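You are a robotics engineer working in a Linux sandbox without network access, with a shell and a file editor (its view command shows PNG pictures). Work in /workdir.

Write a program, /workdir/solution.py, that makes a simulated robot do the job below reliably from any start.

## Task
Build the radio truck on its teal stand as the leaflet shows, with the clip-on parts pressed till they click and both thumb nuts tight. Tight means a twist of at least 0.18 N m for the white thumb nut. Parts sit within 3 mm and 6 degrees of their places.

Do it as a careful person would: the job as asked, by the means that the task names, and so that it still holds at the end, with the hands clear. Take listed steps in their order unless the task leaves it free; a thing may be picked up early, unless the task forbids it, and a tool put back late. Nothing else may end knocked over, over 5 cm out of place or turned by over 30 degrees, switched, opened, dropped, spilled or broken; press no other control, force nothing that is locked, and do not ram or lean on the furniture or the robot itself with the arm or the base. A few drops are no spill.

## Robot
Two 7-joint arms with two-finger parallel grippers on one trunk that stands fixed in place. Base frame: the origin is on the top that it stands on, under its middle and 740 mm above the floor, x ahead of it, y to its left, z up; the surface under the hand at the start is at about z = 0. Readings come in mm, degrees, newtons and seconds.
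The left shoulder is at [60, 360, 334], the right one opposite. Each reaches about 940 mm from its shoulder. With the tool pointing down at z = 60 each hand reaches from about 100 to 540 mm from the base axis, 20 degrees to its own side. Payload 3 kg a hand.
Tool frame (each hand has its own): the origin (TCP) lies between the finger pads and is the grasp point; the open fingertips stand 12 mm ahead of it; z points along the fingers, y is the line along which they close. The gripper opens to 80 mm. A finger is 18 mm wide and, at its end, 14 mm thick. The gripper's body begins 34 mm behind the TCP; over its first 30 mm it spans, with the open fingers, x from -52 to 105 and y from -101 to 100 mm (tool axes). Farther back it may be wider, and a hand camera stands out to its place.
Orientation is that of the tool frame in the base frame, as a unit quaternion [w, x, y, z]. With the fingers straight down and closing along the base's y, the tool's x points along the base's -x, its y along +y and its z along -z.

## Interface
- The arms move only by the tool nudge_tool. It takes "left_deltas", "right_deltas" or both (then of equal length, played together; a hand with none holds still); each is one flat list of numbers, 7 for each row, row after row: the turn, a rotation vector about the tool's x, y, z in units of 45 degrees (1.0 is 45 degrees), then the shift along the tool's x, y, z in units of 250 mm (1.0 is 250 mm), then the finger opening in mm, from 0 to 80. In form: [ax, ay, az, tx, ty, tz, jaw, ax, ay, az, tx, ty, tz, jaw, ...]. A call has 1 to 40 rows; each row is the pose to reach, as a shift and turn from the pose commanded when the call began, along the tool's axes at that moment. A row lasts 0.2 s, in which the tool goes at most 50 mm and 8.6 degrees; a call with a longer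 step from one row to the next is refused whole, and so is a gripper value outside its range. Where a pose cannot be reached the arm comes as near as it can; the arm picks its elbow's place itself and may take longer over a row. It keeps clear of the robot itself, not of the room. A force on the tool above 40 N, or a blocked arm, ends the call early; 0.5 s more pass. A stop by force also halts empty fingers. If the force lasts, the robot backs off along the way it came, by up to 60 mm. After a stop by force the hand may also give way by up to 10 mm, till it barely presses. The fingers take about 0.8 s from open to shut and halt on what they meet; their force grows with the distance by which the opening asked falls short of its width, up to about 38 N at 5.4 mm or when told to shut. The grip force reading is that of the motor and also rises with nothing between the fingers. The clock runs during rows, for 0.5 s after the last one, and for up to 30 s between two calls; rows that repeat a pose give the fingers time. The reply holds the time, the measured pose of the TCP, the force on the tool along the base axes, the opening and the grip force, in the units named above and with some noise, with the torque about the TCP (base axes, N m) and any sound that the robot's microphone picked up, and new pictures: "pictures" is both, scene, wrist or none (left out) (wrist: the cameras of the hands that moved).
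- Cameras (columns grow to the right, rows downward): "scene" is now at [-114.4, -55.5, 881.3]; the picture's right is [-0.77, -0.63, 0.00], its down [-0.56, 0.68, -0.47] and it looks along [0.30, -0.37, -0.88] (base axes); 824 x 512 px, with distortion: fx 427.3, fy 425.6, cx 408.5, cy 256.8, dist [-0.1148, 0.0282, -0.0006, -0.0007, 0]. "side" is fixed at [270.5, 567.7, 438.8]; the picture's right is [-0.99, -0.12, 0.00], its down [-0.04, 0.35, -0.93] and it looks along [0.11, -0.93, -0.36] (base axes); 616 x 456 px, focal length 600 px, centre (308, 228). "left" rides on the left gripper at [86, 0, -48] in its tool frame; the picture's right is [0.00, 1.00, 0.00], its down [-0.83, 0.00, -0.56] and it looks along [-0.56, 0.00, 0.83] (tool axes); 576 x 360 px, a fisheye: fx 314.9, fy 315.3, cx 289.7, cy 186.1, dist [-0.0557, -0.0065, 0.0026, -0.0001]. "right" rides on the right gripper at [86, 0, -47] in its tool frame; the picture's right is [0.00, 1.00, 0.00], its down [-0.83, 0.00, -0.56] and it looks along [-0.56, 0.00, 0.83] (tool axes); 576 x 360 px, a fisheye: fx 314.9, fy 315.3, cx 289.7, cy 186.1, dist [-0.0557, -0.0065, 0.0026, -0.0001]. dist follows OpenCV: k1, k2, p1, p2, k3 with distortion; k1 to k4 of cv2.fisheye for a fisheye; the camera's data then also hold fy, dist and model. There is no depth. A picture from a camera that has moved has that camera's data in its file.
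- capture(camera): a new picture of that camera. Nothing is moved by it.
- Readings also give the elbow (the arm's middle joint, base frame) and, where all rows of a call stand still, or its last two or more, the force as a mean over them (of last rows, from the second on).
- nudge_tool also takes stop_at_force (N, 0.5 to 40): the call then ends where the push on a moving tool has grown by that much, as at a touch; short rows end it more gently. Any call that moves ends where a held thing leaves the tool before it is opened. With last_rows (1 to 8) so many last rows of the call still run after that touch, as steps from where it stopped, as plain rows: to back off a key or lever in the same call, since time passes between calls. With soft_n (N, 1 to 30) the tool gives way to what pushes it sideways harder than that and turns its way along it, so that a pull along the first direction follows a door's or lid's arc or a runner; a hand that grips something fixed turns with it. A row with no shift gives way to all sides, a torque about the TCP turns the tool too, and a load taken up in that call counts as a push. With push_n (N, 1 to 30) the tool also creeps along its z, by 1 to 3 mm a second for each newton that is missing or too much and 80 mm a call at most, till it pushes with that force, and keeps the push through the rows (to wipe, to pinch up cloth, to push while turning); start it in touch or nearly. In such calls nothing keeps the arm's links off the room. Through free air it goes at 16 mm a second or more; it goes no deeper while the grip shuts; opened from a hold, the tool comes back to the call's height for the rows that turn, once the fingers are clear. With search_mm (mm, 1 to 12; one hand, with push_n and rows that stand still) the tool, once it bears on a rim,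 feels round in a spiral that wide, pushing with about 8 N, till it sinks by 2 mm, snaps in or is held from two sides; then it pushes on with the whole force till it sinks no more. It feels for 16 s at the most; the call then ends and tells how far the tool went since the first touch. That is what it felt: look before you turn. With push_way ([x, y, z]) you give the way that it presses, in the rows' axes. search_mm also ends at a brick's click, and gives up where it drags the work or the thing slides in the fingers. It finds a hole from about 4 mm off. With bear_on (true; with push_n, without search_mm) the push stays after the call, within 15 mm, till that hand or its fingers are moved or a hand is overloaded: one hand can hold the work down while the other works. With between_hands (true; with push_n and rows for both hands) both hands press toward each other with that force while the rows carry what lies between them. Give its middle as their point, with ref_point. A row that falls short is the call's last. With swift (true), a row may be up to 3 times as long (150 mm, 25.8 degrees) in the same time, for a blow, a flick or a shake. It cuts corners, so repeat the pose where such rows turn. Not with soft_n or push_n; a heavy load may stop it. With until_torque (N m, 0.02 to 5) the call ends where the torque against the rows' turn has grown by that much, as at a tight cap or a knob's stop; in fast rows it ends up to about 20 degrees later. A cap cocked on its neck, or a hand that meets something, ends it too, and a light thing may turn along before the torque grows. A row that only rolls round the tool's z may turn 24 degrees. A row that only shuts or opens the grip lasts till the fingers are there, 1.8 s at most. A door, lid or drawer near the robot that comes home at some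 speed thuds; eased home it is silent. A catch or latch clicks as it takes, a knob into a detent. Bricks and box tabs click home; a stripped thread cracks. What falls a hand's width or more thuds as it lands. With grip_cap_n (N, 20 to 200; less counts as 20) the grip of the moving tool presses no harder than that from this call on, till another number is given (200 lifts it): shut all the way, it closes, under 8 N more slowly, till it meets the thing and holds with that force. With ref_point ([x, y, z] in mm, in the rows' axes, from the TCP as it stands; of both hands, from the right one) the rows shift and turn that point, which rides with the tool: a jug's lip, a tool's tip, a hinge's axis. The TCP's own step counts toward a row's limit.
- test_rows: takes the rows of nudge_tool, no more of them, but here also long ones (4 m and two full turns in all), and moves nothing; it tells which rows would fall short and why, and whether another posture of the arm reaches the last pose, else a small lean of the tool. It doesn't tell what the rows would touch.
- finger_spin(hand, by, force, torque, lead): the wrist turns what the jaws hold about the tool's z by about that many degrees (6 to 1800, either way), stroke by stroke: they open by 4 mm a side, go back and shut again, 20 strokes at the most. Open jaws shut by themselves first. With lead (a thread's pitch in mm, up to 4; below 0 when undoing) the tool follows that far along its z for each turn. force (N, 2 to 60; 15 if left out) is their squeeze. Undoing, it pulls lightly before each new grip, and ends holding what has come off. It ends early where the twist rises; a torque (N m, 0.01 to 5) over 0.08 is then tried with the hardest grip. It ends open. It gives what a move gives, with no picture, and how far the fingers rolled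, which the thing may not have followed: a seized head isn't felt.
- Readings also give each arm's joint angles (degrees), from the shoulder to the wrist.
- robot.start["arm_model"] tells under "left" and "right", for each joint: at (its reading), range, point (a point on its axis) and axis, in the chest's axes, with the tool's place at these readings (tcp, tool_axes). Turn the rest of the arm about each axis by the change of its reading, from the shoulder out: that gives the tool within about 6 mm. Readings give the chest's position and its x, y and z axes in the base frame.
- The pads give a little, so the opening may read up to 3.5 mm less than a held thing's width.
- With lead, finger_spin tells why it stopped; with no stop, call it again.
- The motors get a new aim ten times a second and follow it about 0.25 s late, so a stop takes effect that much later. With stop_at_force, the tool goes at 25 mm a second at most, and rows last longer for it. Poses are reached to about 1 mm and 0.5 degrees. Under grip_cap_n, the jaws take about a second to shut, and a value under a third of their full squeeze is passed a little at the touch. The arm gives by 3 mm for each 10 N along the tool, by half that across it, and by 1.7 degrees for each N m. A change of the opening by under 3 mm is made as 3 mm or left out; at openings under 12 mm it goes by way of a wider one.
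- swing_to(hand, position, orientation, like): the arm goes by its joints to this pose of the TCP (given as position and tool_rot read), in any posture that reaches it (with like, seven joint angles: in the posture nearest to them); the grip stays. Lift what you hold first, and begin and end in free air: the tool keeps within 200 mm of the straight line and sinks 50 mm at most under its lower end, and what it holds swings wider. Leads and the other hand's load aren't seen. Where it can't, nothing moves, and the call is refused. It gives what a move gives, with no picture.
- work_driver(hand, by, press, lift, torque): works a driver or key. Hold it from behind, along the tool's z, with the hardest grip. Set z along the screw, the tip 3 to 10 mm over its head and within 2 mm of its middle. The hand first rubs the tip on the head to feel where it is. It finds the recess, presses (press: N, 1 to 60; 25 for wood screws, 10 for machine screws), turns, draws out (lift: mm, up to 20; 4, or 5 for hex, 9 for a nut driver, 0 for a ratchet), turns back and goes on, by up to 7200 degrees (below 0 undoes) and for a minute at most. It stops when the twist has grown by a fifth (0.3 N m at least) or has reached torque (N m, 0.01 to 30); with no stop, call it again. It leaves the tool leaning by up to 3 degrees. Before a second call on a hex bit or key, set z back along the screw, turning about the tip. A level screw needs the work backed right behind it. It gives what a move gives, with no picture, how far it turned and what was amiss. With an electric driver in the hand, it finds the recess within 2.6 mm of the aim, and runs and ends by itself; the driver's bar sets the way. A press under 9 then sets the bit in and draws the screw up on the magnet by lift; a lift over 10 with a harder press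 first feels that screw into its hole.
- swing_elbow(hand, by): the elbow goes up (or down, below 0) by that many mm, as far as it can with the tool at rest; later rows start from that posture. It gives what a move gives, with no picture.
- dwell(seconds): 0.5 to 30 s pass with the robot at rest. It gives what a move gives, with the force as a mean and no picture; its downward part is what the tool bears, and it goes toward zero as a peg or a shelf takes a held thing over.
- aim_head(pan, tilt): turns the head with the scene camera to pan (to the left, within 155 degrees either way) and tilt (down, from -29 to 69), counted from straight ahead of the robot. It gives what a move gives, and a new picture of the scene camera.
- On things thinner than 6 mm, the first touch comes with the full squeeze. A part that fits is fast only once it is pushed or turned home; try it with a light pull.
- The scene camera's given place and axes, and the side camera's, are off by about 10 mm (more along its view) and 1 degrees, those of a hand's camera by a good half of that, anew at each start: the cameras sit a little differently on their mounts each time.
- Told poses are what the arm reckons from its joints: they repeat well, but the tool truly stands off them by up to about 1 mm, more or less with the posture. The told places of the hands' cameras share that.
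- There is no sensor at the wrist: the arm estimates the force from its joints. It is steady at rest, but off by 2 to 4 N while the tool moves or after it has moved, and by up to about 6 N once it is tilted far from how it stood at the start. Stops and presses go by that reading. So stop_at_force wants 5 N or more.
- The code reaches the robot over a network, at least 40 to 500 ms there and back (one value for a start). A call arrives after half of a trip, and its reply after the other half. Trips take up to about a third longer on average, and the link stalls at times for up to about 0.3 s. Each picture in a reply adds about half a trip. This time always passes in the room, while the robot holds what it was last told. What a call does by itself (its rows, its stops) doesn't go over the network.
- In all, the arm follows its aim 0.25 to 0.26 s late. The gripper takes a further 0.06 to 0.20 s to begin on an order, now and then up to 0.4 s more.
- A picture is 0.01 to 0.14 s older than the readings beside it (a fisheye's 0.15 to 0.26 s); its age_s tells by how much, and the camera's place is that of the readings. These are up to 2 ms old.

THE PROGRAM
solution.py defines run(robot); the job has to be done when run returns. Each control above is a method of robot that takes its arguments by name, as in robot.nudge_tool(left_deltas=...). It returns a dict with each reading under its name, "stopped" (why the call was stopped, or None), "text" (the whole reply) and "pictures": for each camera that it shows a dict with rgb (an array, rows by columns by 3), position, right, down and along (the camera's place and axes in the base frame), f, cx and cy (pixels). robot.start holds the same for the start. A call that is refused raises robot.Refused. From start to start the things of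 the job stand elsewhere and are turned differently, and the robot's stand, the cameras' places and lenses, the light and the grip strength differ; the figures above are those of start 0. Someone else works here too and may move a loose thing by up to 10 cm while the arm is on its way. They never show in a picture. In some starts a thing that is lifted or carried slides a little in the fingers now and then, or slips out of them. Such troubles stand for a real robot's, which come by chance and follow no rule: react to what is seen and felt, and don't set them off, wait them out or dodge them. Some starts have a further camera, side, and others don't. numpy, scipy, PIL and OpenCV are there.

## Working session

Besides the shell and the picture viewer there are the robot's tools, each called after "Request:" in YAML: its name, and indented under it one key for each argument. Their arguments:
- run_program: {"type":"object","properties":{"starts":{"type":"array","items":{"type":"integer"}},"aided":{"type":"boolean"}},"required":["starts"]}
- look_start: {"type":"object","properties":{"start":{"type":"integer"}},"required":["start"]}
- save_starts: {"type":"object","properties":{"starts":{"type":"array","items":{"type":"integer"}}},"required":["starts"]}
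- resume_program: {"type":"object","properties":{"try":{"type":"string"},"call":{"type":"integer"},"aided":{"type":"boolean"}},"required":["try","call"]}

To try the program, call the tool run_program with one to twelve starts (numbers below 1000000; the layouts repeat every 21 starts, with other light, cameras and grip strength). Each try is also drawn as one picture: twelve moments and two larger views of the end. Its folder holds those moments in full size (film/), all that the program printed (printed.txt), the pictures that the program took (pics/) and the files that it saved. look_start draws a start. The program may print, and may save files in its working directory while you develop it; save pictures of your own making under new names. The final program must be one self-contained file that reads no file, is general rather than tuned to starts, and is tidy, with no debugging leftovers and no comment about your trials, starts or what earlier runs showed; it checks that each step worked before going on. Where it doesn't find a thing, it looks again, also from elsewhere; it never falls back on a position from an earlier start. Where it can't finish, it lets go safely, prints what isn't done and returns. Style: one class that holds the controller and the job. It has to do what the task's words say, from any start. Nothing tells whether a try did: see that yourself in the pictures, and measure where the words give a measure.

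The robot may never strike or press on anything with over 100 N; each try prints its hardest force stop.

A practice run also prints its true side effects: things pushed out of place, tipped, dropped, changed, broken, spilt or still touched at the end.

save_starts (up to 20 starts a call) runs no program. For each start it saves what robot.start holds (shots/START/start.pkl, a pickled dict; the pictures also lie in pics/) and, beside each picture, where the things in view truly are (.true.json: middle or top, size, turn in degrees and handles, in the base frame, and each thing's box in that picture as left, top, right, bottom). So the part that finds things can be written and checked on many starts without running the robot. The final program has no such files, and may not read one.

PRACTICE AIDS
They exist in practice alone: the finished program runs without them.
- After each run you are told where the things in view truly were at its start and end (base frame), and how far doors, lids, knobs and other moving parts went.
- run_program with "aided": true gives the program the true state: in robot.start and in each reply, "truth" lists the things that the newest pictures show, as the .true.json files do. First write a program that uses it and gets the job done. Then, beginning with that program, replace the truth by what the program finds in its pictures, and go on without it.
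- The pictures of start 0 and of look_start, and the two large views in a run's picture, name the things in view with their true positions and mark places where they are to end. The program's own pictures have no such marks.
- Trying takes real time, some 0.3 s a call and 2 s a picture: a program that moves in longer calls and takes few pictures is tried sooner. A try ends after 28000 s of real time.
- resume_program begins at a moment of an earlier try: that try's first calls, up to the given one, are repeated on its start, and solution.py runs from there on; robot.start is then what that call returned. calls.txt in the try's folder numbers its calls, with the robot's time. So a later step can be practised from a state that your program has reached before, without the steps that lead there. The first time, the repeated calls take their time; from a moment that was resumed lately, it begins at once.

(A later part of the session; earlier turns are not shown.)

View /workdir/m1.png

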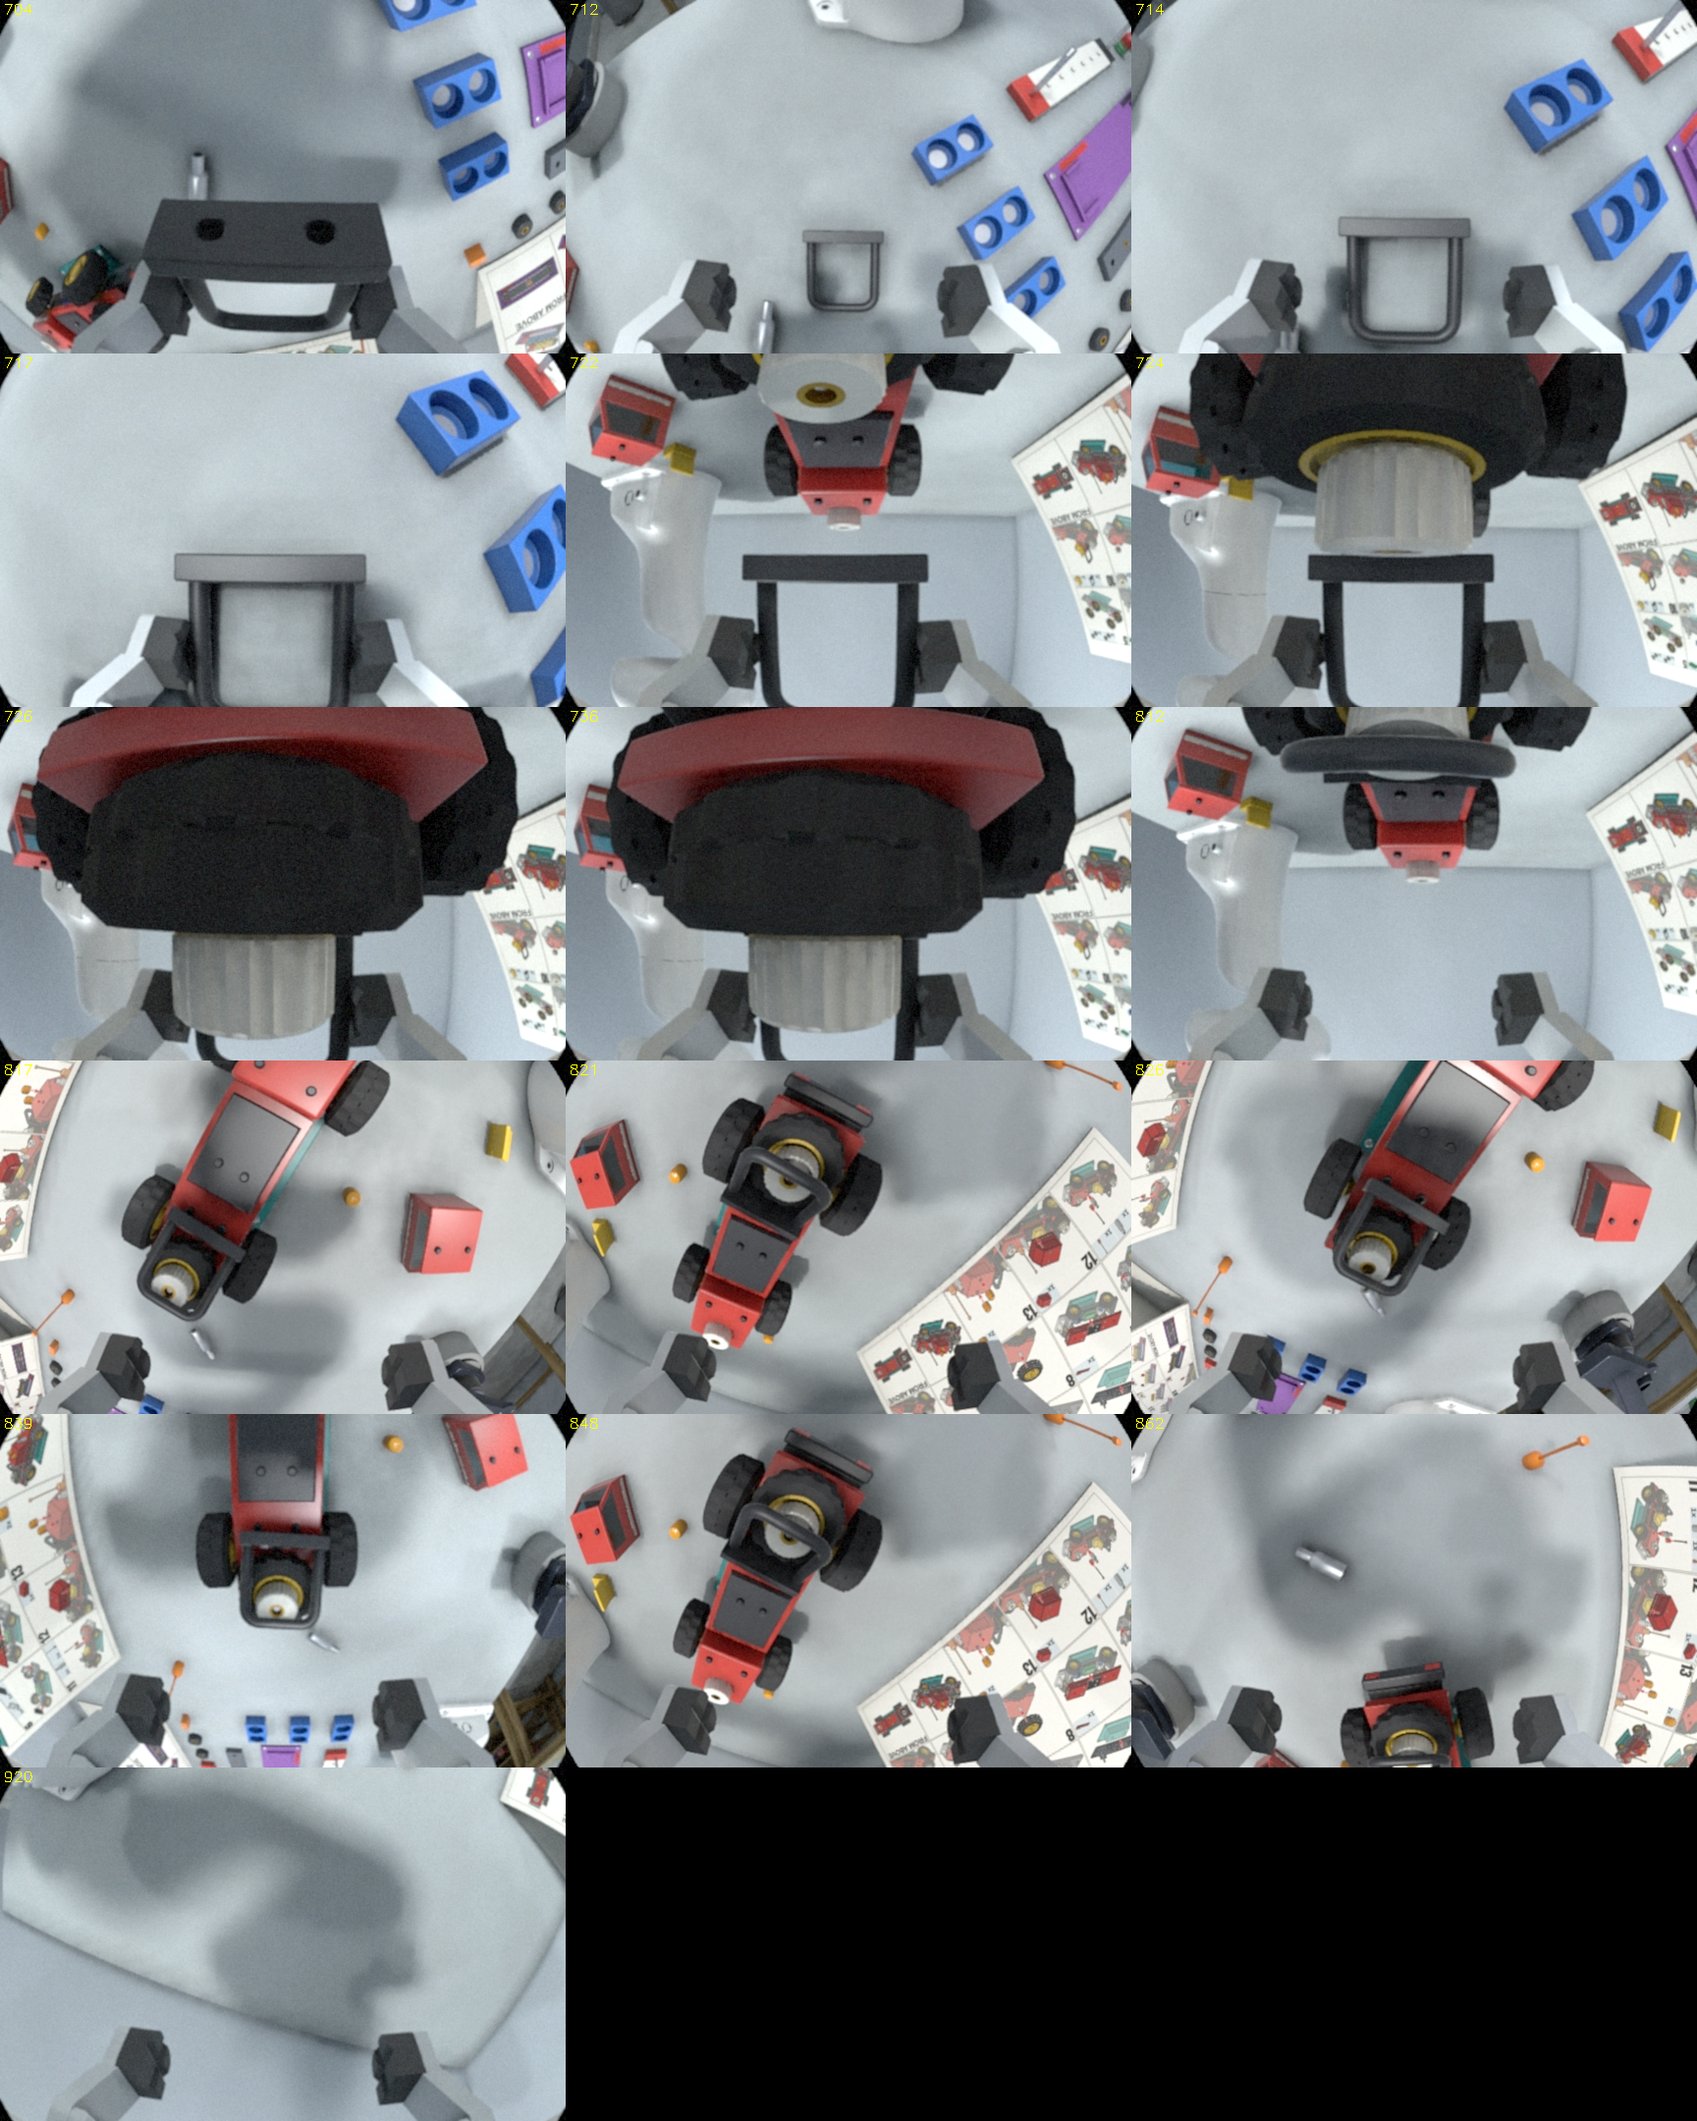

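```bash
cd /workdir; cat src/45_grip.py src/60_plan.py
```

```text
# ---------------------------------------------------------------- ways to hold a part, and room for the hand

AXES = {"x": turn("z", 90), "y": np.eye(4), "z": turn("x", 90), "xz": turn("y", 43) @ turn("z", 90)}
# Where the pads may pinch a part: the point between them, the axis along which they close, the width there and a cost.
PINCHES = {
    "chassis": [((x, 0, 7), "y", 51.8, 0.1 + abs(x) / 120) for x in (0, -20, 20, -36, 36, -48, 48)]
               + [((s * 104, 0, 6), "y", 51.8, 2.5) for s in BOTH] + [((s * 90, 0, 45), "x", 5.8, 3) for s in BOTH]
               + [((0, s * 20, 6.3), "z", 12.6, 0.5) for s in BOTH],
    "motor": [((3, 3.4, 13), "y", 32.4, 0.2), ((-3, 3.4, 13), "y", 32.4, 0.2), ((0, 3.4, 8), "y", 32.4, 0.6)]
             + [((0, y, 13), "x", 16.8, abs(y - 1) / 15) for y in (1, -7, 8)] + [((0, 0, 9.8), "z", 19.6, 0.5)],
    "battery": [((x, 0, 11), "y", 26.2, abs(x) / 40) for x in (0, -10, 10)] + [((10, 0, 5), "y", 26.2, 0.6)]
               + [((0, y, 11), "x", 45.2, 0.2 + y / 20) for y in (0, 7)] + [((0, 3, 8.3), "z", 15.8, 0.4)],
    "receiver": [((0, 0, 10), "y", 31.6, 0), ((0, 0, 10), "x", 21.6, 0.1), ((0, 8, 11), "x", 21.6, 0.5)]
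                + [((5, 0, z), "y", 31.6, 0.5) for z in (5, 11)] + [((0, 0, 8), "z", 16, 0.4)],
    "geared axle": [((0, s * 43, 0), "x", 55.2, 0) for s in BOTH],
    "plain axle": [((0, 43, 0), "x", 55.2, 0)],
    "bumper": [((-4, 0, 7), "y", 57.6, 0.3), ((-10, 0, 7), "y", 57.6, 0.2), ((4, 0, 7), "y", 52, 0), ((-11, 0, 3), "y", 57.6, 0.6)]
              + [((-4.2, y, 7), "x", 24.3, 0.4) for y in (-17, 0, 17)] + [((-4, 0, 6.2), "z", 12.4, 0.4)],
    "bull bar": [((10, 0, 7), "y", 57.2, 0.2), ((-4, 0, 5), "y", 51.8, 0), ((12.8, 0, 22), "y", 39.2, 0.8)]
                + [((4.4, y, 5), "x", 24.8, 0.5) for y in (-17, 0, 17)] + [((12.8, 0, 18.9), "z", 37.8, 0.6), ((-3, 0, 4), "z", 8, 0.5)],
    "body": [((x, 0, 10), "y", 55.4, abs(x - 10) / 120) for x in (10, -10, 30, -30)] + [((55, 0, 24), "y", 55.4, 0.4)]
            + [((20, s * 20, 10.2), "z", 10.5, 0.6) for s in BOTH],
    "spare wheel": [((0, 0, 10), "y", 53.6, 0), ((12, 0, 9), "z", 18, 0.5)],
    "nut": [((0, 0, 8), "y", 25.8, 0), ((3, 0, 6.8), "z", 13.6, 0.4)],
    "roll bar": [((0, 0, z), "y", 50.6, cost) for z, cost in ((30, 0), (38, 0.1), (46, 0.3))] + [((0, 0, 5), "y", 53.6, 0.5)]
                + [((0, 18, 5), "x", 17.6, 1), ((0, 22, 33), "y", 6.6, 1.2), ((2, 0, 4), "z", 7.9, 0.3)],
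    "seat": [((0, 0, 8), "y", 33.8, 0), ((-8, 0, 18), "y", 33.4, 0.6), ((0, 0, 7), "x", 25.8, 0.8)]
            + [((0, y, 7), "x", 25.8, 1) for y in (-11, 11)] + [((7, 0, 5.8), "z", 11.6, 0.5), ((-1, 0, 16), "xz", 42.2, 0.6)],
    "exhaust": [((0, 0, z), "y", 14, cost) for z, cost in ((17, 0), (23, 0.1), (10, 0.2))] + [((0, 0, 21), "z", 41.9, 0.8)],
    "aerial": [((0, 0, 86), "y", 5.8, 3), ((0, 0, 11), "y", 13.8, 0), ((0, 0, 15), "y", 13.8, 0.3)],
    "cab": [((x, 0, z), "y", 53.6, cost) for x in (0, -8) for z, cost in ((28, 0), (36, 0.1))] + [((0, 0, 17), "x", 69.4, 0.8)],
    "beacon": [((0, 0, 8), "y", 14.6, 0), ((0, 0, 4), "y", 14.6, 0.6), ((0, 0, 7.7), "z", 15.4, 0.5)],
}
# Parts that are held by a soft tyre, which gives by up to 20 mm in the grip.
AXLES = ("geared axle", "plain axle")
# Parts whose far end may sag in the grip.
LONG = AXLES + ("chassis", "body")
# Where the fingertips may press a part home: the point, and the radius of a small top there.
PRESSES = {
    "motor": ((0, 1, 19.6), 0), "receiver": ((0, 0, 16), 0), "bumper": ((-1, 0, 12), 0), "bull bar": ((12.8, 0, 37.8), 0),
    "roll bar": ((0, 0, 58.3), 0), "seat": ((6, 0, 11.6), 0), "exhaust": ((0, 0, 41.9), 4), "aerial": ((0, 0, 91.2), 3),
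    "cab": ((-14, 0, 48.3), 0), "beacon": ((0, 0, 15.4), 6),
}
# The gap on each side of the part, the margin round the fingers, and what so little room costs.
TAKING = ((8, 5, 0), (6, 3, 0.15), (4, 2, 0.5), (3, 1, 1.2))
LEAVING = ((4, 3, 0), (2.5, 2, 0.2), (2, 0, 1.0))
TOUCHING = ((0, 3, 0), (0, 1, 0.6))
STEEPEST = 75


def thinned(solids, spacing):
    shape = make_shape(solids, spacing)
    return np.vstack([shape.edges, thinned_points(shape.skin, spacing)])


FINGER = thinned(hand_solids(0)[2:4], 4.5)
PALM = thinned(hand_solids(0)[4:6] + hand_solids(0)[7:], 12)


def make_holds(kind, shape):
    """The tool frames, in the part's frame, at which the hand can hold it, with their widths, costs and bearings.

    A nut is best held on its axis, and an axle with its far wheel in the camera's sight."""
    holds = []
    for point, axis, width, cost in PINCHES[kind]:
        hand = make_hull(hand_solids(width + 2))
        hand.planes[hand.first[4]:, 3] -= 7 if kind == "aerial" else 2
        for flip, lean in np.ndindex(2, 45):
            angle = (lean * 8 + 180) % 360 - 180
            for side, depth in [(side, depth) for side in (0, -4.5, 4.5) for depth in (4, 7, 9.5)]:
                frame = shift(*point) @ AXES[axis] @ turn("z", 180 * flip) @ DOWN @ turn("y", angle) @ shift(side, 0, -depth)
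                bearing = list(AXES).index(axis) * 90 + flip * 45 + lean
                extra = abs(side) / (4 if kind == "nut" else 25) + 3 * (kind in AXLES and inv(frame)[0, 3] < -15)
                holds.append((frame, width, cost + extra + (depth - 4) ** 2 / 70, bearing, hand))
    frames, widths, costs, bearings, hands = zip(*holds)
    return Record(frames=np.array(frames), widths=np.array(widths), costs=np.array(costs), bearings=np.array(bearings),
                  hands=hands, shape=shape)


def touch_frames(points, radius, yaws=12, angles=range(-45, 46, 9)):
    """The tool frames at which the shut fingers rest on these points: a small top under one fingertip, else their low edge."""
    leaning = [shift(z=radius * np.tan(np.radians(abs(angle)))) @ DOWN @ turn("y", angle)
               @ shift(*(0, 6) if radius else (8.5 * np.sign(angle), 0), -12) for angle in angles]
    places = np.array([shift(*point) for point in np.atleast_2d(points)])
    return (places[:, None, None] @ spins("z", yaws)[:, None] @ leaning).reshape(-1, 4, 4)


def loose_holds(skin, centre, radius):
    """Sets of tool frames for dragging a part, with the widths between the fingers and the room that these need:
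    round it from any side, then on a low top near its middle with the shut fingers or with one open finger."""
    frames = touch_frames(centre * [1, 1, 0] + [0, 0, 3], 0, 36, range(-40, 41, 8))
    yield frames, 2 * abs(frames[:, :3, 1] @ (skin - centre).T).max(1), TAKING
    tops = skin[np.argsort(-skin[:, 2])]
    tops = tops[np.unique(((tops - centre)[:, :2] * 3 / radius).round(), axis=0, return_index=True)[1]]
    tops = tops[np.argsort(norm((tops - centre)[:, :2], axis=1) + 0.6 * tops[:, 2])]
    for points in (tops[:2], tops[1:16]):
        frames = touch_frames(points, 0, 72, range(-60, 61, 3))
        yield frames, 0, TOUCHING
        for (aside, roll), s in product(((47, 0), (53, 24), (53, 38)), BOTH):
            yield frames @ shift(z=12) @ turn("x", -s * roll) @ shift(0, s * aside, -12), 80, TOUCHING


def give(frame, force):
    """How far beyond the frame the tool has to aim to push down with that force; the arm is softest along the tool."""
    return 0.26 * force * ([0, 0, -1] - frame[2, 2] * frame[:3, 2])


def peck_places():
    """Level shifts that cover the doubt about where the studs are, from the middle out and now and then back there."""
    def ring(radius, first, step):
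        return [radius * turn("z", angle)[:3, 0] for angle in range(first, 360, step)]

    middle = [np.zeros(3)]
    return middle + ring(1.6, 0, 120) + middle + ring(1.6, 60, 120) + ring(2.8, 30, 60) + ring(3.2, 0, 60) + middle


def drops_back(shape, pose, axis, angles):
    """Whether a part that is leant out of a resting pose about one of its axes is still rising through these angles."""
    ups = [pose[2, :3] @ twist(np.r_[0, 0, 0, unit(axis) * angle])[:3, :3] for angle in angles]
    return (np.diff(((shape.centre - shape.corners) @ np.transpose(ups)).max(0)) > 0).all()


def rests_firmly(shape, pose):
    return all(drops_back(shape, pose, axis, (7, 9)) for axis in spins("z", 12)[:, 0, :3] @ pose[:3, :3])


def leans(shape, starts, pose):
    """Turns that leave a part, brought from one of the starts, short of the resting pose, into which it will then drop back."""
    found = {0: np.eye(4)}
    for axis in np.cross(starts[:, 2, :3], pose[2, :3]) if (starts[:, 2, :3] @ pose[2, :3]).max() < 0.8 else ():
        for angle in (12, 24, 36) if abs(unit(axis)[:2]).max() > 0.995 else ():
            if drops_back(shape, pose, axis, (angle, angle + 10, angle + 12)):
                found[(*unit(axis).round(), angle)] = twist(np.r_[0, 0, 0, unit(axis) * angle])
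    return list(found.values())


def hold_fits(holds, index):
    """Whether the shut hand touches the part with its pads alone."""
    return depths(holds.hands[index], apply(inv(holds.frames[index]), holds.shape.skin)).min() > 0


def make_relief(things, fixtures, spots, slant=np.zeros(2)):
    """The height of the fixtures and of the (shape, frame) things over each mm of the table round the spots.

    Heights are taken along lines that lean by the slant (mm aside for each mm up)."""
    reach = 190 + 200 * abs(slant)
    low = spots.min(0) - reach
    size = ((spots.max(0) + reach - low) // 4 + 1).astype(int)
    origins = np.c_[low + 2 + 4 * np.mgrid[:size[0], :size[1]].reshape(2, -1).T + 220 * slant, np.full(size.prod(), 220)]
    tops = []
    for batch in np.array_split(origins, len(origins) // 5000 + 1):
        enter, leave = cast(fixtures, batch, -np.r_[slant, 1][None])
        tops.append(np.where((enter < leave) & (leave > 0), np.maximum(220 - enter, 0), 0))
    heights, barred = (np.kron((np.vstack(tops) * chosen).max(1).reshape(size), np.ones((4, 4))).astype(np.float32)
                       for chosen in (fixtures.colours != "barred", fixtures.colours == "barred"))
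    for shape, frame in things:
        points = apply(frame, np.vstack([shape.skin, shape.edges]))
        cells = (points[:, :2] - points[:, 2:] * slant - low).astype(int)
        inside = ((cells >= 0) & (cells < heights.shape)).all(1)
        np.maximum.at(heights, tuple(cells[inside].T), points[inside, 2])
    return Record(low=low, slant=slant, heights=cv2.morphologyEx(heights, cv2.MORPH_CLOSE, np.ones((3, 3))), barred=barred, widened={})


def headroom(relief, frames, points, margin):
    """For each frame, how high its lowest points stay over all that lies within the margin of them."""
    if margin not in relief.widened:
        kernel = cv2.getStructuringElement(cv2.MORPH_ELLIPSE, (2 * margin + 1,) * 2)
        relief.widened[margin] = np.maximum(cv2.dilate(relief.heights, kernel), relief.barred)
    shear = shift(*-relief.low)[:3]
    shear[:2, 2] = -relief.slant
    points, rooms = np.c_[points, np.ones(len(points))].T.astype(np.float32), []
    for batch in np.array_split((shear @ frames).astype(np.float32), len(frames) // 200 + 1):
        x, y, z = batch.transpose(1, 0, 2) @ points
        rooms.append((z - relief.widened[margin][x.astype(np.int32), y.astype(np.int32)]).min(1))
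    return np.concatenate(rooms)


def tilt_costs(rows, lean, skew=0.45):
    """From the z rows of tool frames, what it costs that the tool leans; inf where that is by more than lean,
    where its fingers would close along a slope steeper than skew, or where it would touch the table."""
    tilts = np.degrees(np.arccos(np.clip(-rows[..., 2], -1, 1)))
    lowest = (rows @ np.array([(-9, 0, 12, 1), (9, 0, 12, 1), (92, 0, -43, 1), (-53, 0, -40, 1)]).T).min(-1)
    return np.where((tilts < lean) & (abs(rows[..., 1]) < skew) & (lowest > 0.9), (tilts / 50) ** 2, np.inf)


def least_costs(holds, frames, costs, lean):
    """For each hold, the least that it can cost at one of the part's frames."""
    order = np.argsort(np.broadcast_to(costs, len(frames)))
    chosen = order[np.unique(frames[order, 2].round(3) + 0.0, axis=0, return_index=True)[1]]
    return (tilt_costs(frames[chosen, 2] @ holds.frames, lean) + np.broadcast_to(costs, len(frames))[chosen]).min(1)


def room_costs(relief, frames, widths, levels, lean=STEEPEST, skew=0.45):
    """For a hand let down from above to each frame: what its room costs (inf if it has none), and the gap to open by."""
    size, widths = frames.shape[:-2], np.broadcast_to(widths, frames.shape[:-2]).ravel()
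    frames = frames.reshape(-1, 4, 4)
    costs, gaps = np.full(len(frames), np.inf), np.zeros(len(frames))
    tilts = tilt_costs(frames[:, 2], lean, skew)
    chosen = np.flatnonzero(np.isfinite(tilts))
    for gap, margin, cost in levels:
        gaps[chosen] = np.minimum(gap, 39.8 - widths[chosen] / 2)
        aside = (widths[chosen] / 2 + gaps[chosen])[:, None, None] * (shift(y=1) - np.eye(4))
        room = np.minimum(*(headroom(relief, frames[chosen] @ (np.eye(4) + s * aside), FINGER * [1, s, 1], margin) for s in BOTH))
        costs[chosen[room > 0.9]] = cost + np.maximum(0, 2.5 - room[room > 0.9]) / 6
        chosen = chosen[room <= 0.9]
    chosen = np.flatnonzero(np.isfinite(costs))
    room = headroom(relief, frames[chosen], PALM, 8)
    costs[chosen] += np.where(room > 3, np.maximum(0, 12 - room) / 18, np.inf)
    return (costs + tilts).reshape(size), gaps.reshape(size)

    # ------------------------------------------------------------ planning a move

    def approach(self, arm, frames, costs, load=None, neighbour=PARK, slant=np.zeros(2)):
        """The best way down to one of the tool frames: its index, cost, lowest posture and hovering posture; or None."""
        low, high = self.gauge(arm, None, True, neighbour), self.gauge(arm, load, False, neighbour)
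        distances = norm((frames[:, :3, 3] - 207 * frames[:, :3, 2])[:, :2] - arm.chain.points[0, :2], axis=1)
        for failed, frame in self.failures:
            alike = (norm(frames[:, :3, 3] - frame[:3, 3], axis=1) < 25) & ((frames * frame)[:, :3, :3].sum((1, 2)) > 2.8)
            costs = costs + 2 * alike * (failed is arm)
        chosen = np.flatnonzero(np.isfinite(costs) & (distances < 850))
        chosen = chosen[np.argsort(costs[chosen] + strain(distances[chosen]))[:24]]
        if len(chosen) == 0:
            return None
        joints, extra = self.postures(arm, frames[chosen], low)
        extra += costs[chosen, None]
        for goal, style in np.argwhere(np.isfinite(extra))[np.argsort(extra[np.isfinite(extra)])[:8]]:
            way = [shift(*rise * slant, rise) @ frames[chosen[goal]] for rise in range(15, 250, 15)]
            line, miss = follow(arm.chain, joints[goal, style], way)
            fine, (room, robot) = np.cumprod((miss < 0.5) & (np.minimum(*low(line)) > 6)), high(line)
            hovers = np.flatnonzero(fine * (room > 12) * (robot > min(5, robot[0] - 2)) * (np.arange(len(line)) > 2))
            if len(hovers):
                hover = line[hovers[(np.minimum(robot, 25) - np.arange(len(line)))[hovers].argmax()]]
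                return Record(index=chosen[goal], goal=frames[chosen[goal]], cost=extra[goal, style], slant=slant,
< truncated 20 characters >          posture=joints[goal, style], hover=hover)
        return None

    def slants(self, outline):
        """The ways by which to lift a part (mm aside for each mm up): straight up, and away from a fixture that is near.

        Straight up comes last where the fixture overhangs the part."""
        slants = np.vstack([(0, 0), 0.8 * spins("z", 12)[:, :2, 0]])
        rooms = np.array([depths(self.fixtures, np.c_[outline + 50 * slant, np.full(len(outline), 90)]).min() for slant in slants])
        aside = [slants[index] for index in np.argsort(-rooms)[:5] if rooms[0] < min(60, rooms[index])]
        return aside + [slants[0]] if rooms[0] < 0 else [slants[0]] + aside

    def plan(self, part, starts, targets, things, lean=STEEPEST, arms=None):
        """The cheapest way for an arm to take the part from one of the starts to one of the targets, or None.

        starts and targets are each frames and their costs; at the target the tool leans by at most lean."""
        holds, best = self.holds[part.kind], None
        bounds = holds.costs + least_costs(holds, *starts, STEEPEST) + least_costs(holds, *targets, lean)
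        if np.isinf(bounds.min()):
            return None
        middles = [(frames @ np.r_[part.shape.middle, 1])[:, :2] for frames in (starts[0], targets[0])]
        spans = [np.vstack([each - part.shape.radius, each + part.shape.radius]) for each in middles]
        there = make_relief(things, self.fixtures, spans[1])
        for slant in self.slants(apply(starts[0][0], part.shape.skin[::3])[:, :2]):
            around = make_relief(things + [(part.shape, starts[0][0])] * bool(slant.any()), self.fixtures, spans[0], slant)
            for bearing in dict.fromkeys(holds.bearings[np.argsort(bounds)[:np.isfinite(bounds).sum()]]):
                group = np.flatnonzero((holds.bearings == bearing) & np.isfinite(bounds))
                if best and bounds[group].min() > best.cost - 0.4:
                    break
                taking, gaps = room_costs(around, starts[0][:, None] @ holds.frames[group], holds.widths[group], TAKING)
                taking += np.reshape(starts[1], (-1, 1))
                possible = np.isfinite(taking.min(0))
                group, taking, gaps = group[possible], taking[:, possible], gaps[:, possible]
                leaving, slacks = room_costs(there, targets[0][:, None] @ holds.frames[group], holds.widths[group], LEAVING, lean)
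                leaving += np.reshape(targets[1], (-1, 1))
                costs = holds.costs[group] + taking.min(0) + leaving.min(0)
                chosen = next((i for i in np.argsort(costs) if np.isfinite(costs[i]) and hold_fits(holds, group[i])), None)
                for arm in arms or self.arms if chosen is not None and not (best and costs[chosen] > best.cost - 0.2) else ():
                    index, hold = group[chosen], holds.frames[group[chosen]]
                    pick = self.approach(arm, starts[0] @ hold, taking[:, chosen], (part.shape, inv(hold)), slant=slant)
                    place = pick and self.approach(arm, targets[0] @ hold, leaving[:, chosen], (part.shape, inv(hold)))
                    if place and not (best and holds.costs[index] + pick.cost + place.cost > best.cost):
                        best = Record(arm=arm, cost=holds.costs[index] + pick.cost + place.cost, pick=pick, place=place,
                                      start=starts[0][pick.index], target=targets[0][place.index], hold=hold,
                                      width=holds.widths[index], gap=gaps[pick.index, chosen], slack=slacks[place.index, chosen])
            if best:
                break
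        return best

    def seat_frame(self, part):
        carrier = part.carrier
        return (carrier.frame if carrier.state == "fitted" else self.seat_frame(carrier)) @ part.seat

    def things_then(self, part):
        """What else will stand about when the part's turn comes."""
        waiting = [each for each in self.parts[:part.step] if each.state != "fitted"]
        return self.things(part, *waiting) + [(each.shape, self.seat_frame(each)) for each in waiting]

    def plan_fitting(self, part, starts=None):
        """The plan that takes the part straight to its seat when its turn comes, from where it lies or from one of the starts."""
        symmetries, seat = part.shape.symmetries, self.seat_frame(part)
        arms = [self.arms[int(seat[1, 3] < self.stand.frame[1, 3])]] if part.kind in OUTBOARD else self.arms
        lean = 2 if part.kind == "nut" else 66 if part.kind in CLIPPED else 26
        return self.plan(part, starts or (part.frame @ symmetries, 0), (seat @ symmetries, 0), self.things_then(part), lean, arms)

    def spot_costs(self, part, spots, turns):
        """For each spot of the table and each of the part's frames about it, how hemmed in it would lie there, and its room."""
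        things = self.things(part) + [(each.shape, self.seat_frame(each)) for each in self.parts if each.state != "fitted"]
        relief = make_relief(things, self.fixtures, spots)
        low, tall = (cv2.distanceTransform((relief.heights < height).astype(np.uint8), cv2.DIST_L2, 3) for height in (2, 44))
        points = thinned_points(part.shape.skin, 8) @ turns[:, :3, :3].transpose(0, 2, 1) + turns[:, None, :3, 3]
        cells = (spots[:, None, None] + points[..., :2] - relief.low).astype(int)
        room = low[cells[..., 0], cells[..., 1]].min(2)
        costs = np.maximum(0, 1 - tall[tuple((spots - relief.low).astype(int).T)] / 125) + norm(spots - part.frame[:2, 3], axis=1) / 1500
        return costs[:, None] + 2 * np.maximum(0, 1 - room / (70 if points[..., 2].max() > 44 else 35)) ** 2, room

    def free_spots(self, part, pose, shunned=None):
        """Frames at which the part could rest in this pose on the best free spots of the table, and their costs."""
        (x, y), turns = self.stand.frame[:2, 3], spins("z", 12) @ pose
        spots = np.mgrid[130:x + 170:15, max(self.wall + 80, y - 480):self.border - 30:15].reshape(2, -1).T
        costs, room = self.spot_costs(part, spots, turns)
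        costs[room < 10] = np.inf
        if shunned:
            high = apply(pose, part.shape.corners)[:, 2].max() > 44
            costs[cdist(spots, apply(shunned.frame, shunned.shape.corners)[:, :2]).min(1) < (130 if high else 65)] = np.inf
        left, right = (strain(norm(spots - arm.chain.points[0, :2], axis=1)) for arm in self.arms)
        free, chosen = costs.min(1), []
        for strains in [left + right, left, left + right, right] * 3:
            if np.isfinite(free.min()):
                chosen.append((free + 2 * strains).argmin())
                free[norm(spots - spots[chosen[-1]], axis=1) < 60] = np.inf
        pairs = [(spot, yaw) for spot in chosen for yaw in range(12) if costs[spot, yaw] < costs[spot].min() + 1]
        return (np.reshape([shift(*spots[spot]) @ turns[yaw] for spot, yaw in pairs], (-1, 4, 4)),
                np.array([costs[pair] for pair in pairs]))

    def plan_setting(self, part, starts, frames, costs, things):
        """The plan that sets the part down at one of the frames; one that is being turned over may be let go leaning,
        and if it has to turn very far also a finger's width above the table."""
        turns = leans(part.shape, starts[0], frames[0])
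        turns, rises = zip(*[(each, 0) for each in turns] + [(turns[-1], 14)] * int(starts[0][0, 2, :3] @ frames[0, 2, :3] < -0.5))
        targets = np.concatenate([frames @ each for each in turns])
        targets[:, 2, 3] = np.repeat(rises, len(frames)) - (targets[:, 2, :3] @ part.shape.corners.T).min(1)
        extra = [apart(each, np.eye(4))[1] / 15 + rise / 4 for each, rise in zip(turns, rises)]
        plan = self.plan(part, starts, (targets, np.add.outer(extra, costs).ravel()), things)
        if plan:
            plan.rest = frames[plan.place.index % len(frames)]
        return plan

    def plan_shift(self, part, shunned=None):
        """A plan that puts the part on a free spot, turned if need be, from where its way is easier; or None.

        Its "after" is the cost of the move that would follow: to its seat, or else to a handier pose.
        A part that is as easily turned to that pose from where it lies is turned at once.
        Without such a prospect a part is moved only if it is in the way, or has not just been put where it lies."""
        here, things = (part.frame @ part.shape.symmetries, 0), self.things(part)
        poses = [template.pose for template in part.shape.templates]
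        now = max(range(len(poses)), key=lambda index: (here[0][:, 2, :3] @ poses[index][2, :3]).max())
        quarters = [index for index, pose in enumerate(poses)
                    if poses[now][2, 2] < -0.3 and abs(pose[2, 2]) < 0.3 and rests_firmly(part.shape, pose)]
        spots = {index: self.free_spots(part, poses[index], shunned) for index in {now, 0, *quarters}}

        def onward(starts, goal):
            if goal is None:
                return self.plan_fitting(part, starts)
            return self.plan_setting(part, starts, spots[goal][0][::2], spots[goal][1][::2] + 2, self.things_then(part))

        routes = [(now, None)] * (part.kind in UNSTEADY) + [(0, None), (now, None)]
        routes += [(index, goal) for index in [now] * (now != 0) + quarters for goal in (None, 0)] + [(now, index) for index in quarters]
        found, turnings = [], {}
        for index, goal in dict.fromkeys(routes):
            frames, costs = spots[index]
            for _ in range(4 if len(spots[goal or 0][0]) else 0):
                after = len(frames) and index == now and onward((frames, costs), goal)
                chosen = [after.pick.index] if after else np.arange(len(frames) * (index != now))
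                plan = len(chosen) and self.plan_setting(part, here, frames[chosen], costs[chosen], things)
                if not (plan or after):
                    break
                after = after or onward((plan.rest[None], 0), goal)
                if plan and after:
                    follows = after.cost - costs[chosen[0]] * (index == now)
                    needless = index == now and goal in turnings and turnings[goal].cost + 1 < follows
                    found.append((plan.cost + follows + 3 * (goal is not None), turnings[goal] if needless else plan))
                    found[-1][1].after = follows
                    break
                if index != now:
                    turnings.setdefault(index, plan)
                rest = norm(frames[:, :2, 3] - (plan.rest if plan else frames[chosen[0]])[:2, 3], axis=1) > 40
                frames, costs = frames[rest], costs[rest]
            if found and found[-1][1].cost < 5:
                break
        if found:
            return min(found, key=lambda pair: pair[0])[1]
        plan = (shunned or part.views) and len(spots[now][0]) and self.plan_setting(part, here, *spots[now], things)
        if plan:
            plan.after = 20
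        return plan or None

    def blocker(self, part):
        """A loose part that leaves the hand too little room at this one, or None."""
        tree, gaps = cKDTree(apply(part.frame, part.shape.skin)[:, :2]), []
        others = [each for each in self.parts if each.state == "loose" and each is not part]
        for each in others:
            points = apply(each.frame, each.shape.skin)
            gaps.append((tree.query(points[:, :2])[0] / np.where(points[:, 2] > 42, 130, 45)).min())
        near, found = [others[index] for index in np.argsort(gaps) if gaps[index] < 1], None
        for each in near:
            each.state = "ignored"
            if self.plan_fitting(part) or self.plan_shift(part):
                found = each
                break
        for each in near:
            each.state = "loose"
        return found

    def fingerholds(self, part):
        """Ways to get some purchase on a part, the surest first: by pinching it anyhow, or by resting fingertips on it."""
        skin, centre = apply(part.frame, part.shape.skin), apply(part.frame, part.shape.centre)
        relief = make_relief(self.things(), self.fixtures, skin[:, :2])
        for frames, widths, levels in loose_holds(skin, centre, part.shape.radius):
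            costs, gaps = room_costs(relief, shift(z=3 * (levels is TOUCHING)) @ frames, widths, levels, skew=1)
            order = np.argsort(costs * self.dice.uniform(0.3, 1, len(costs)))[:min(240, np.isfinite(costs).sum())]
            for batch, arm in [(order[index:index + 24], arm) for index in range(0, len(order), 24) for arm in self.by_reach(centre)]:
                plan = self.approach(arm, frames[batch], costs[batch])
                if plan and plan.cost < 6 and self.route(arm, plan.hover, self.gauge(arm, neighbour=PARK)):
                    plan.arm, plan.opening, plan.pinches = arm, (widths + 2 * gaps)[batch[plan.index]], levels is TAKING
                    yield plan

    def plan_drag(self, part):
        """How a hand can draw a part that it can't pick up along the table to where it has more room; or None."""
        skin, centre = apply(part.frame, part.shape.skin), apply(part.frame, part.shape.centre) * [1, 1, 0]
        steps = spins("z", 24)[:, None, :3, 0] * np.arange(0, 153, 8)[:, None]
        frames, swept = np.array([[shift(*step) for step in line] for line in steps]), steps[:, :, None] + thinned_points(skin, 5)
        tree = cKDTree(np.vstack([apply(frame, shape.skin) for shape, frame in self.things(part)]))
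        gaps = np.minimum(tree.query(swept)[0], depths(self.fixtures, swept.reshape(-1, 3)).min(1).reshape(swept.shape[:3])).min(2)
        spots = (centre + steps)[..., :2].reshape(-1, 2)
        costs = self.spot_costs(part, spots, (shift(*-centre) @ part.frame)[None])[0].reshape(gaps.shape)
        relief, found = make_relief(self.things(part), self.fixtures, spots), []
        for plan in islice(self.fingerholds(part), 12):
            free = np.isfinite(room_costs(relief, frames @ plan.goal, plan.opening, TOUCHING, skew=1)[0]) & (gaps > min(gaps[0, 0] - 1, 5))
            measure = self.gauge(plan.arm, None, True, PARK)
            for line, fine in zip(frames, free):
                joints, miss = follow(plan.arm.chain, plan.posture, line @ plan.goal)
                fine &= (miss < 0.5) & (np.minimum(*measure(joints)) > 6)
            free[:, 0] = True
            gains = (costs[0, 0] - costs) * np.cumprod(free, 1)
            plan.step = frames.reshape(-1, 4, 4)[gains.argmax()]
            found += [(plan.cost / 4 - gains.max(), plan)] * bool(gains.max() > 0.08)
            if len(found) == 4:
                break
        return min(found, key=lambda pair: pair[0])[1] if found else None

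    def truck_distance(self, part):
        """How far the part lies from the outline of the finished truck."""
        points = abs(apply(inv(self.stand.frame) @ part.frame, part.shape.skin)[:, :2]) - [128, 54]
        return norm(np.maximum(points, 0), axis=1).min()
```

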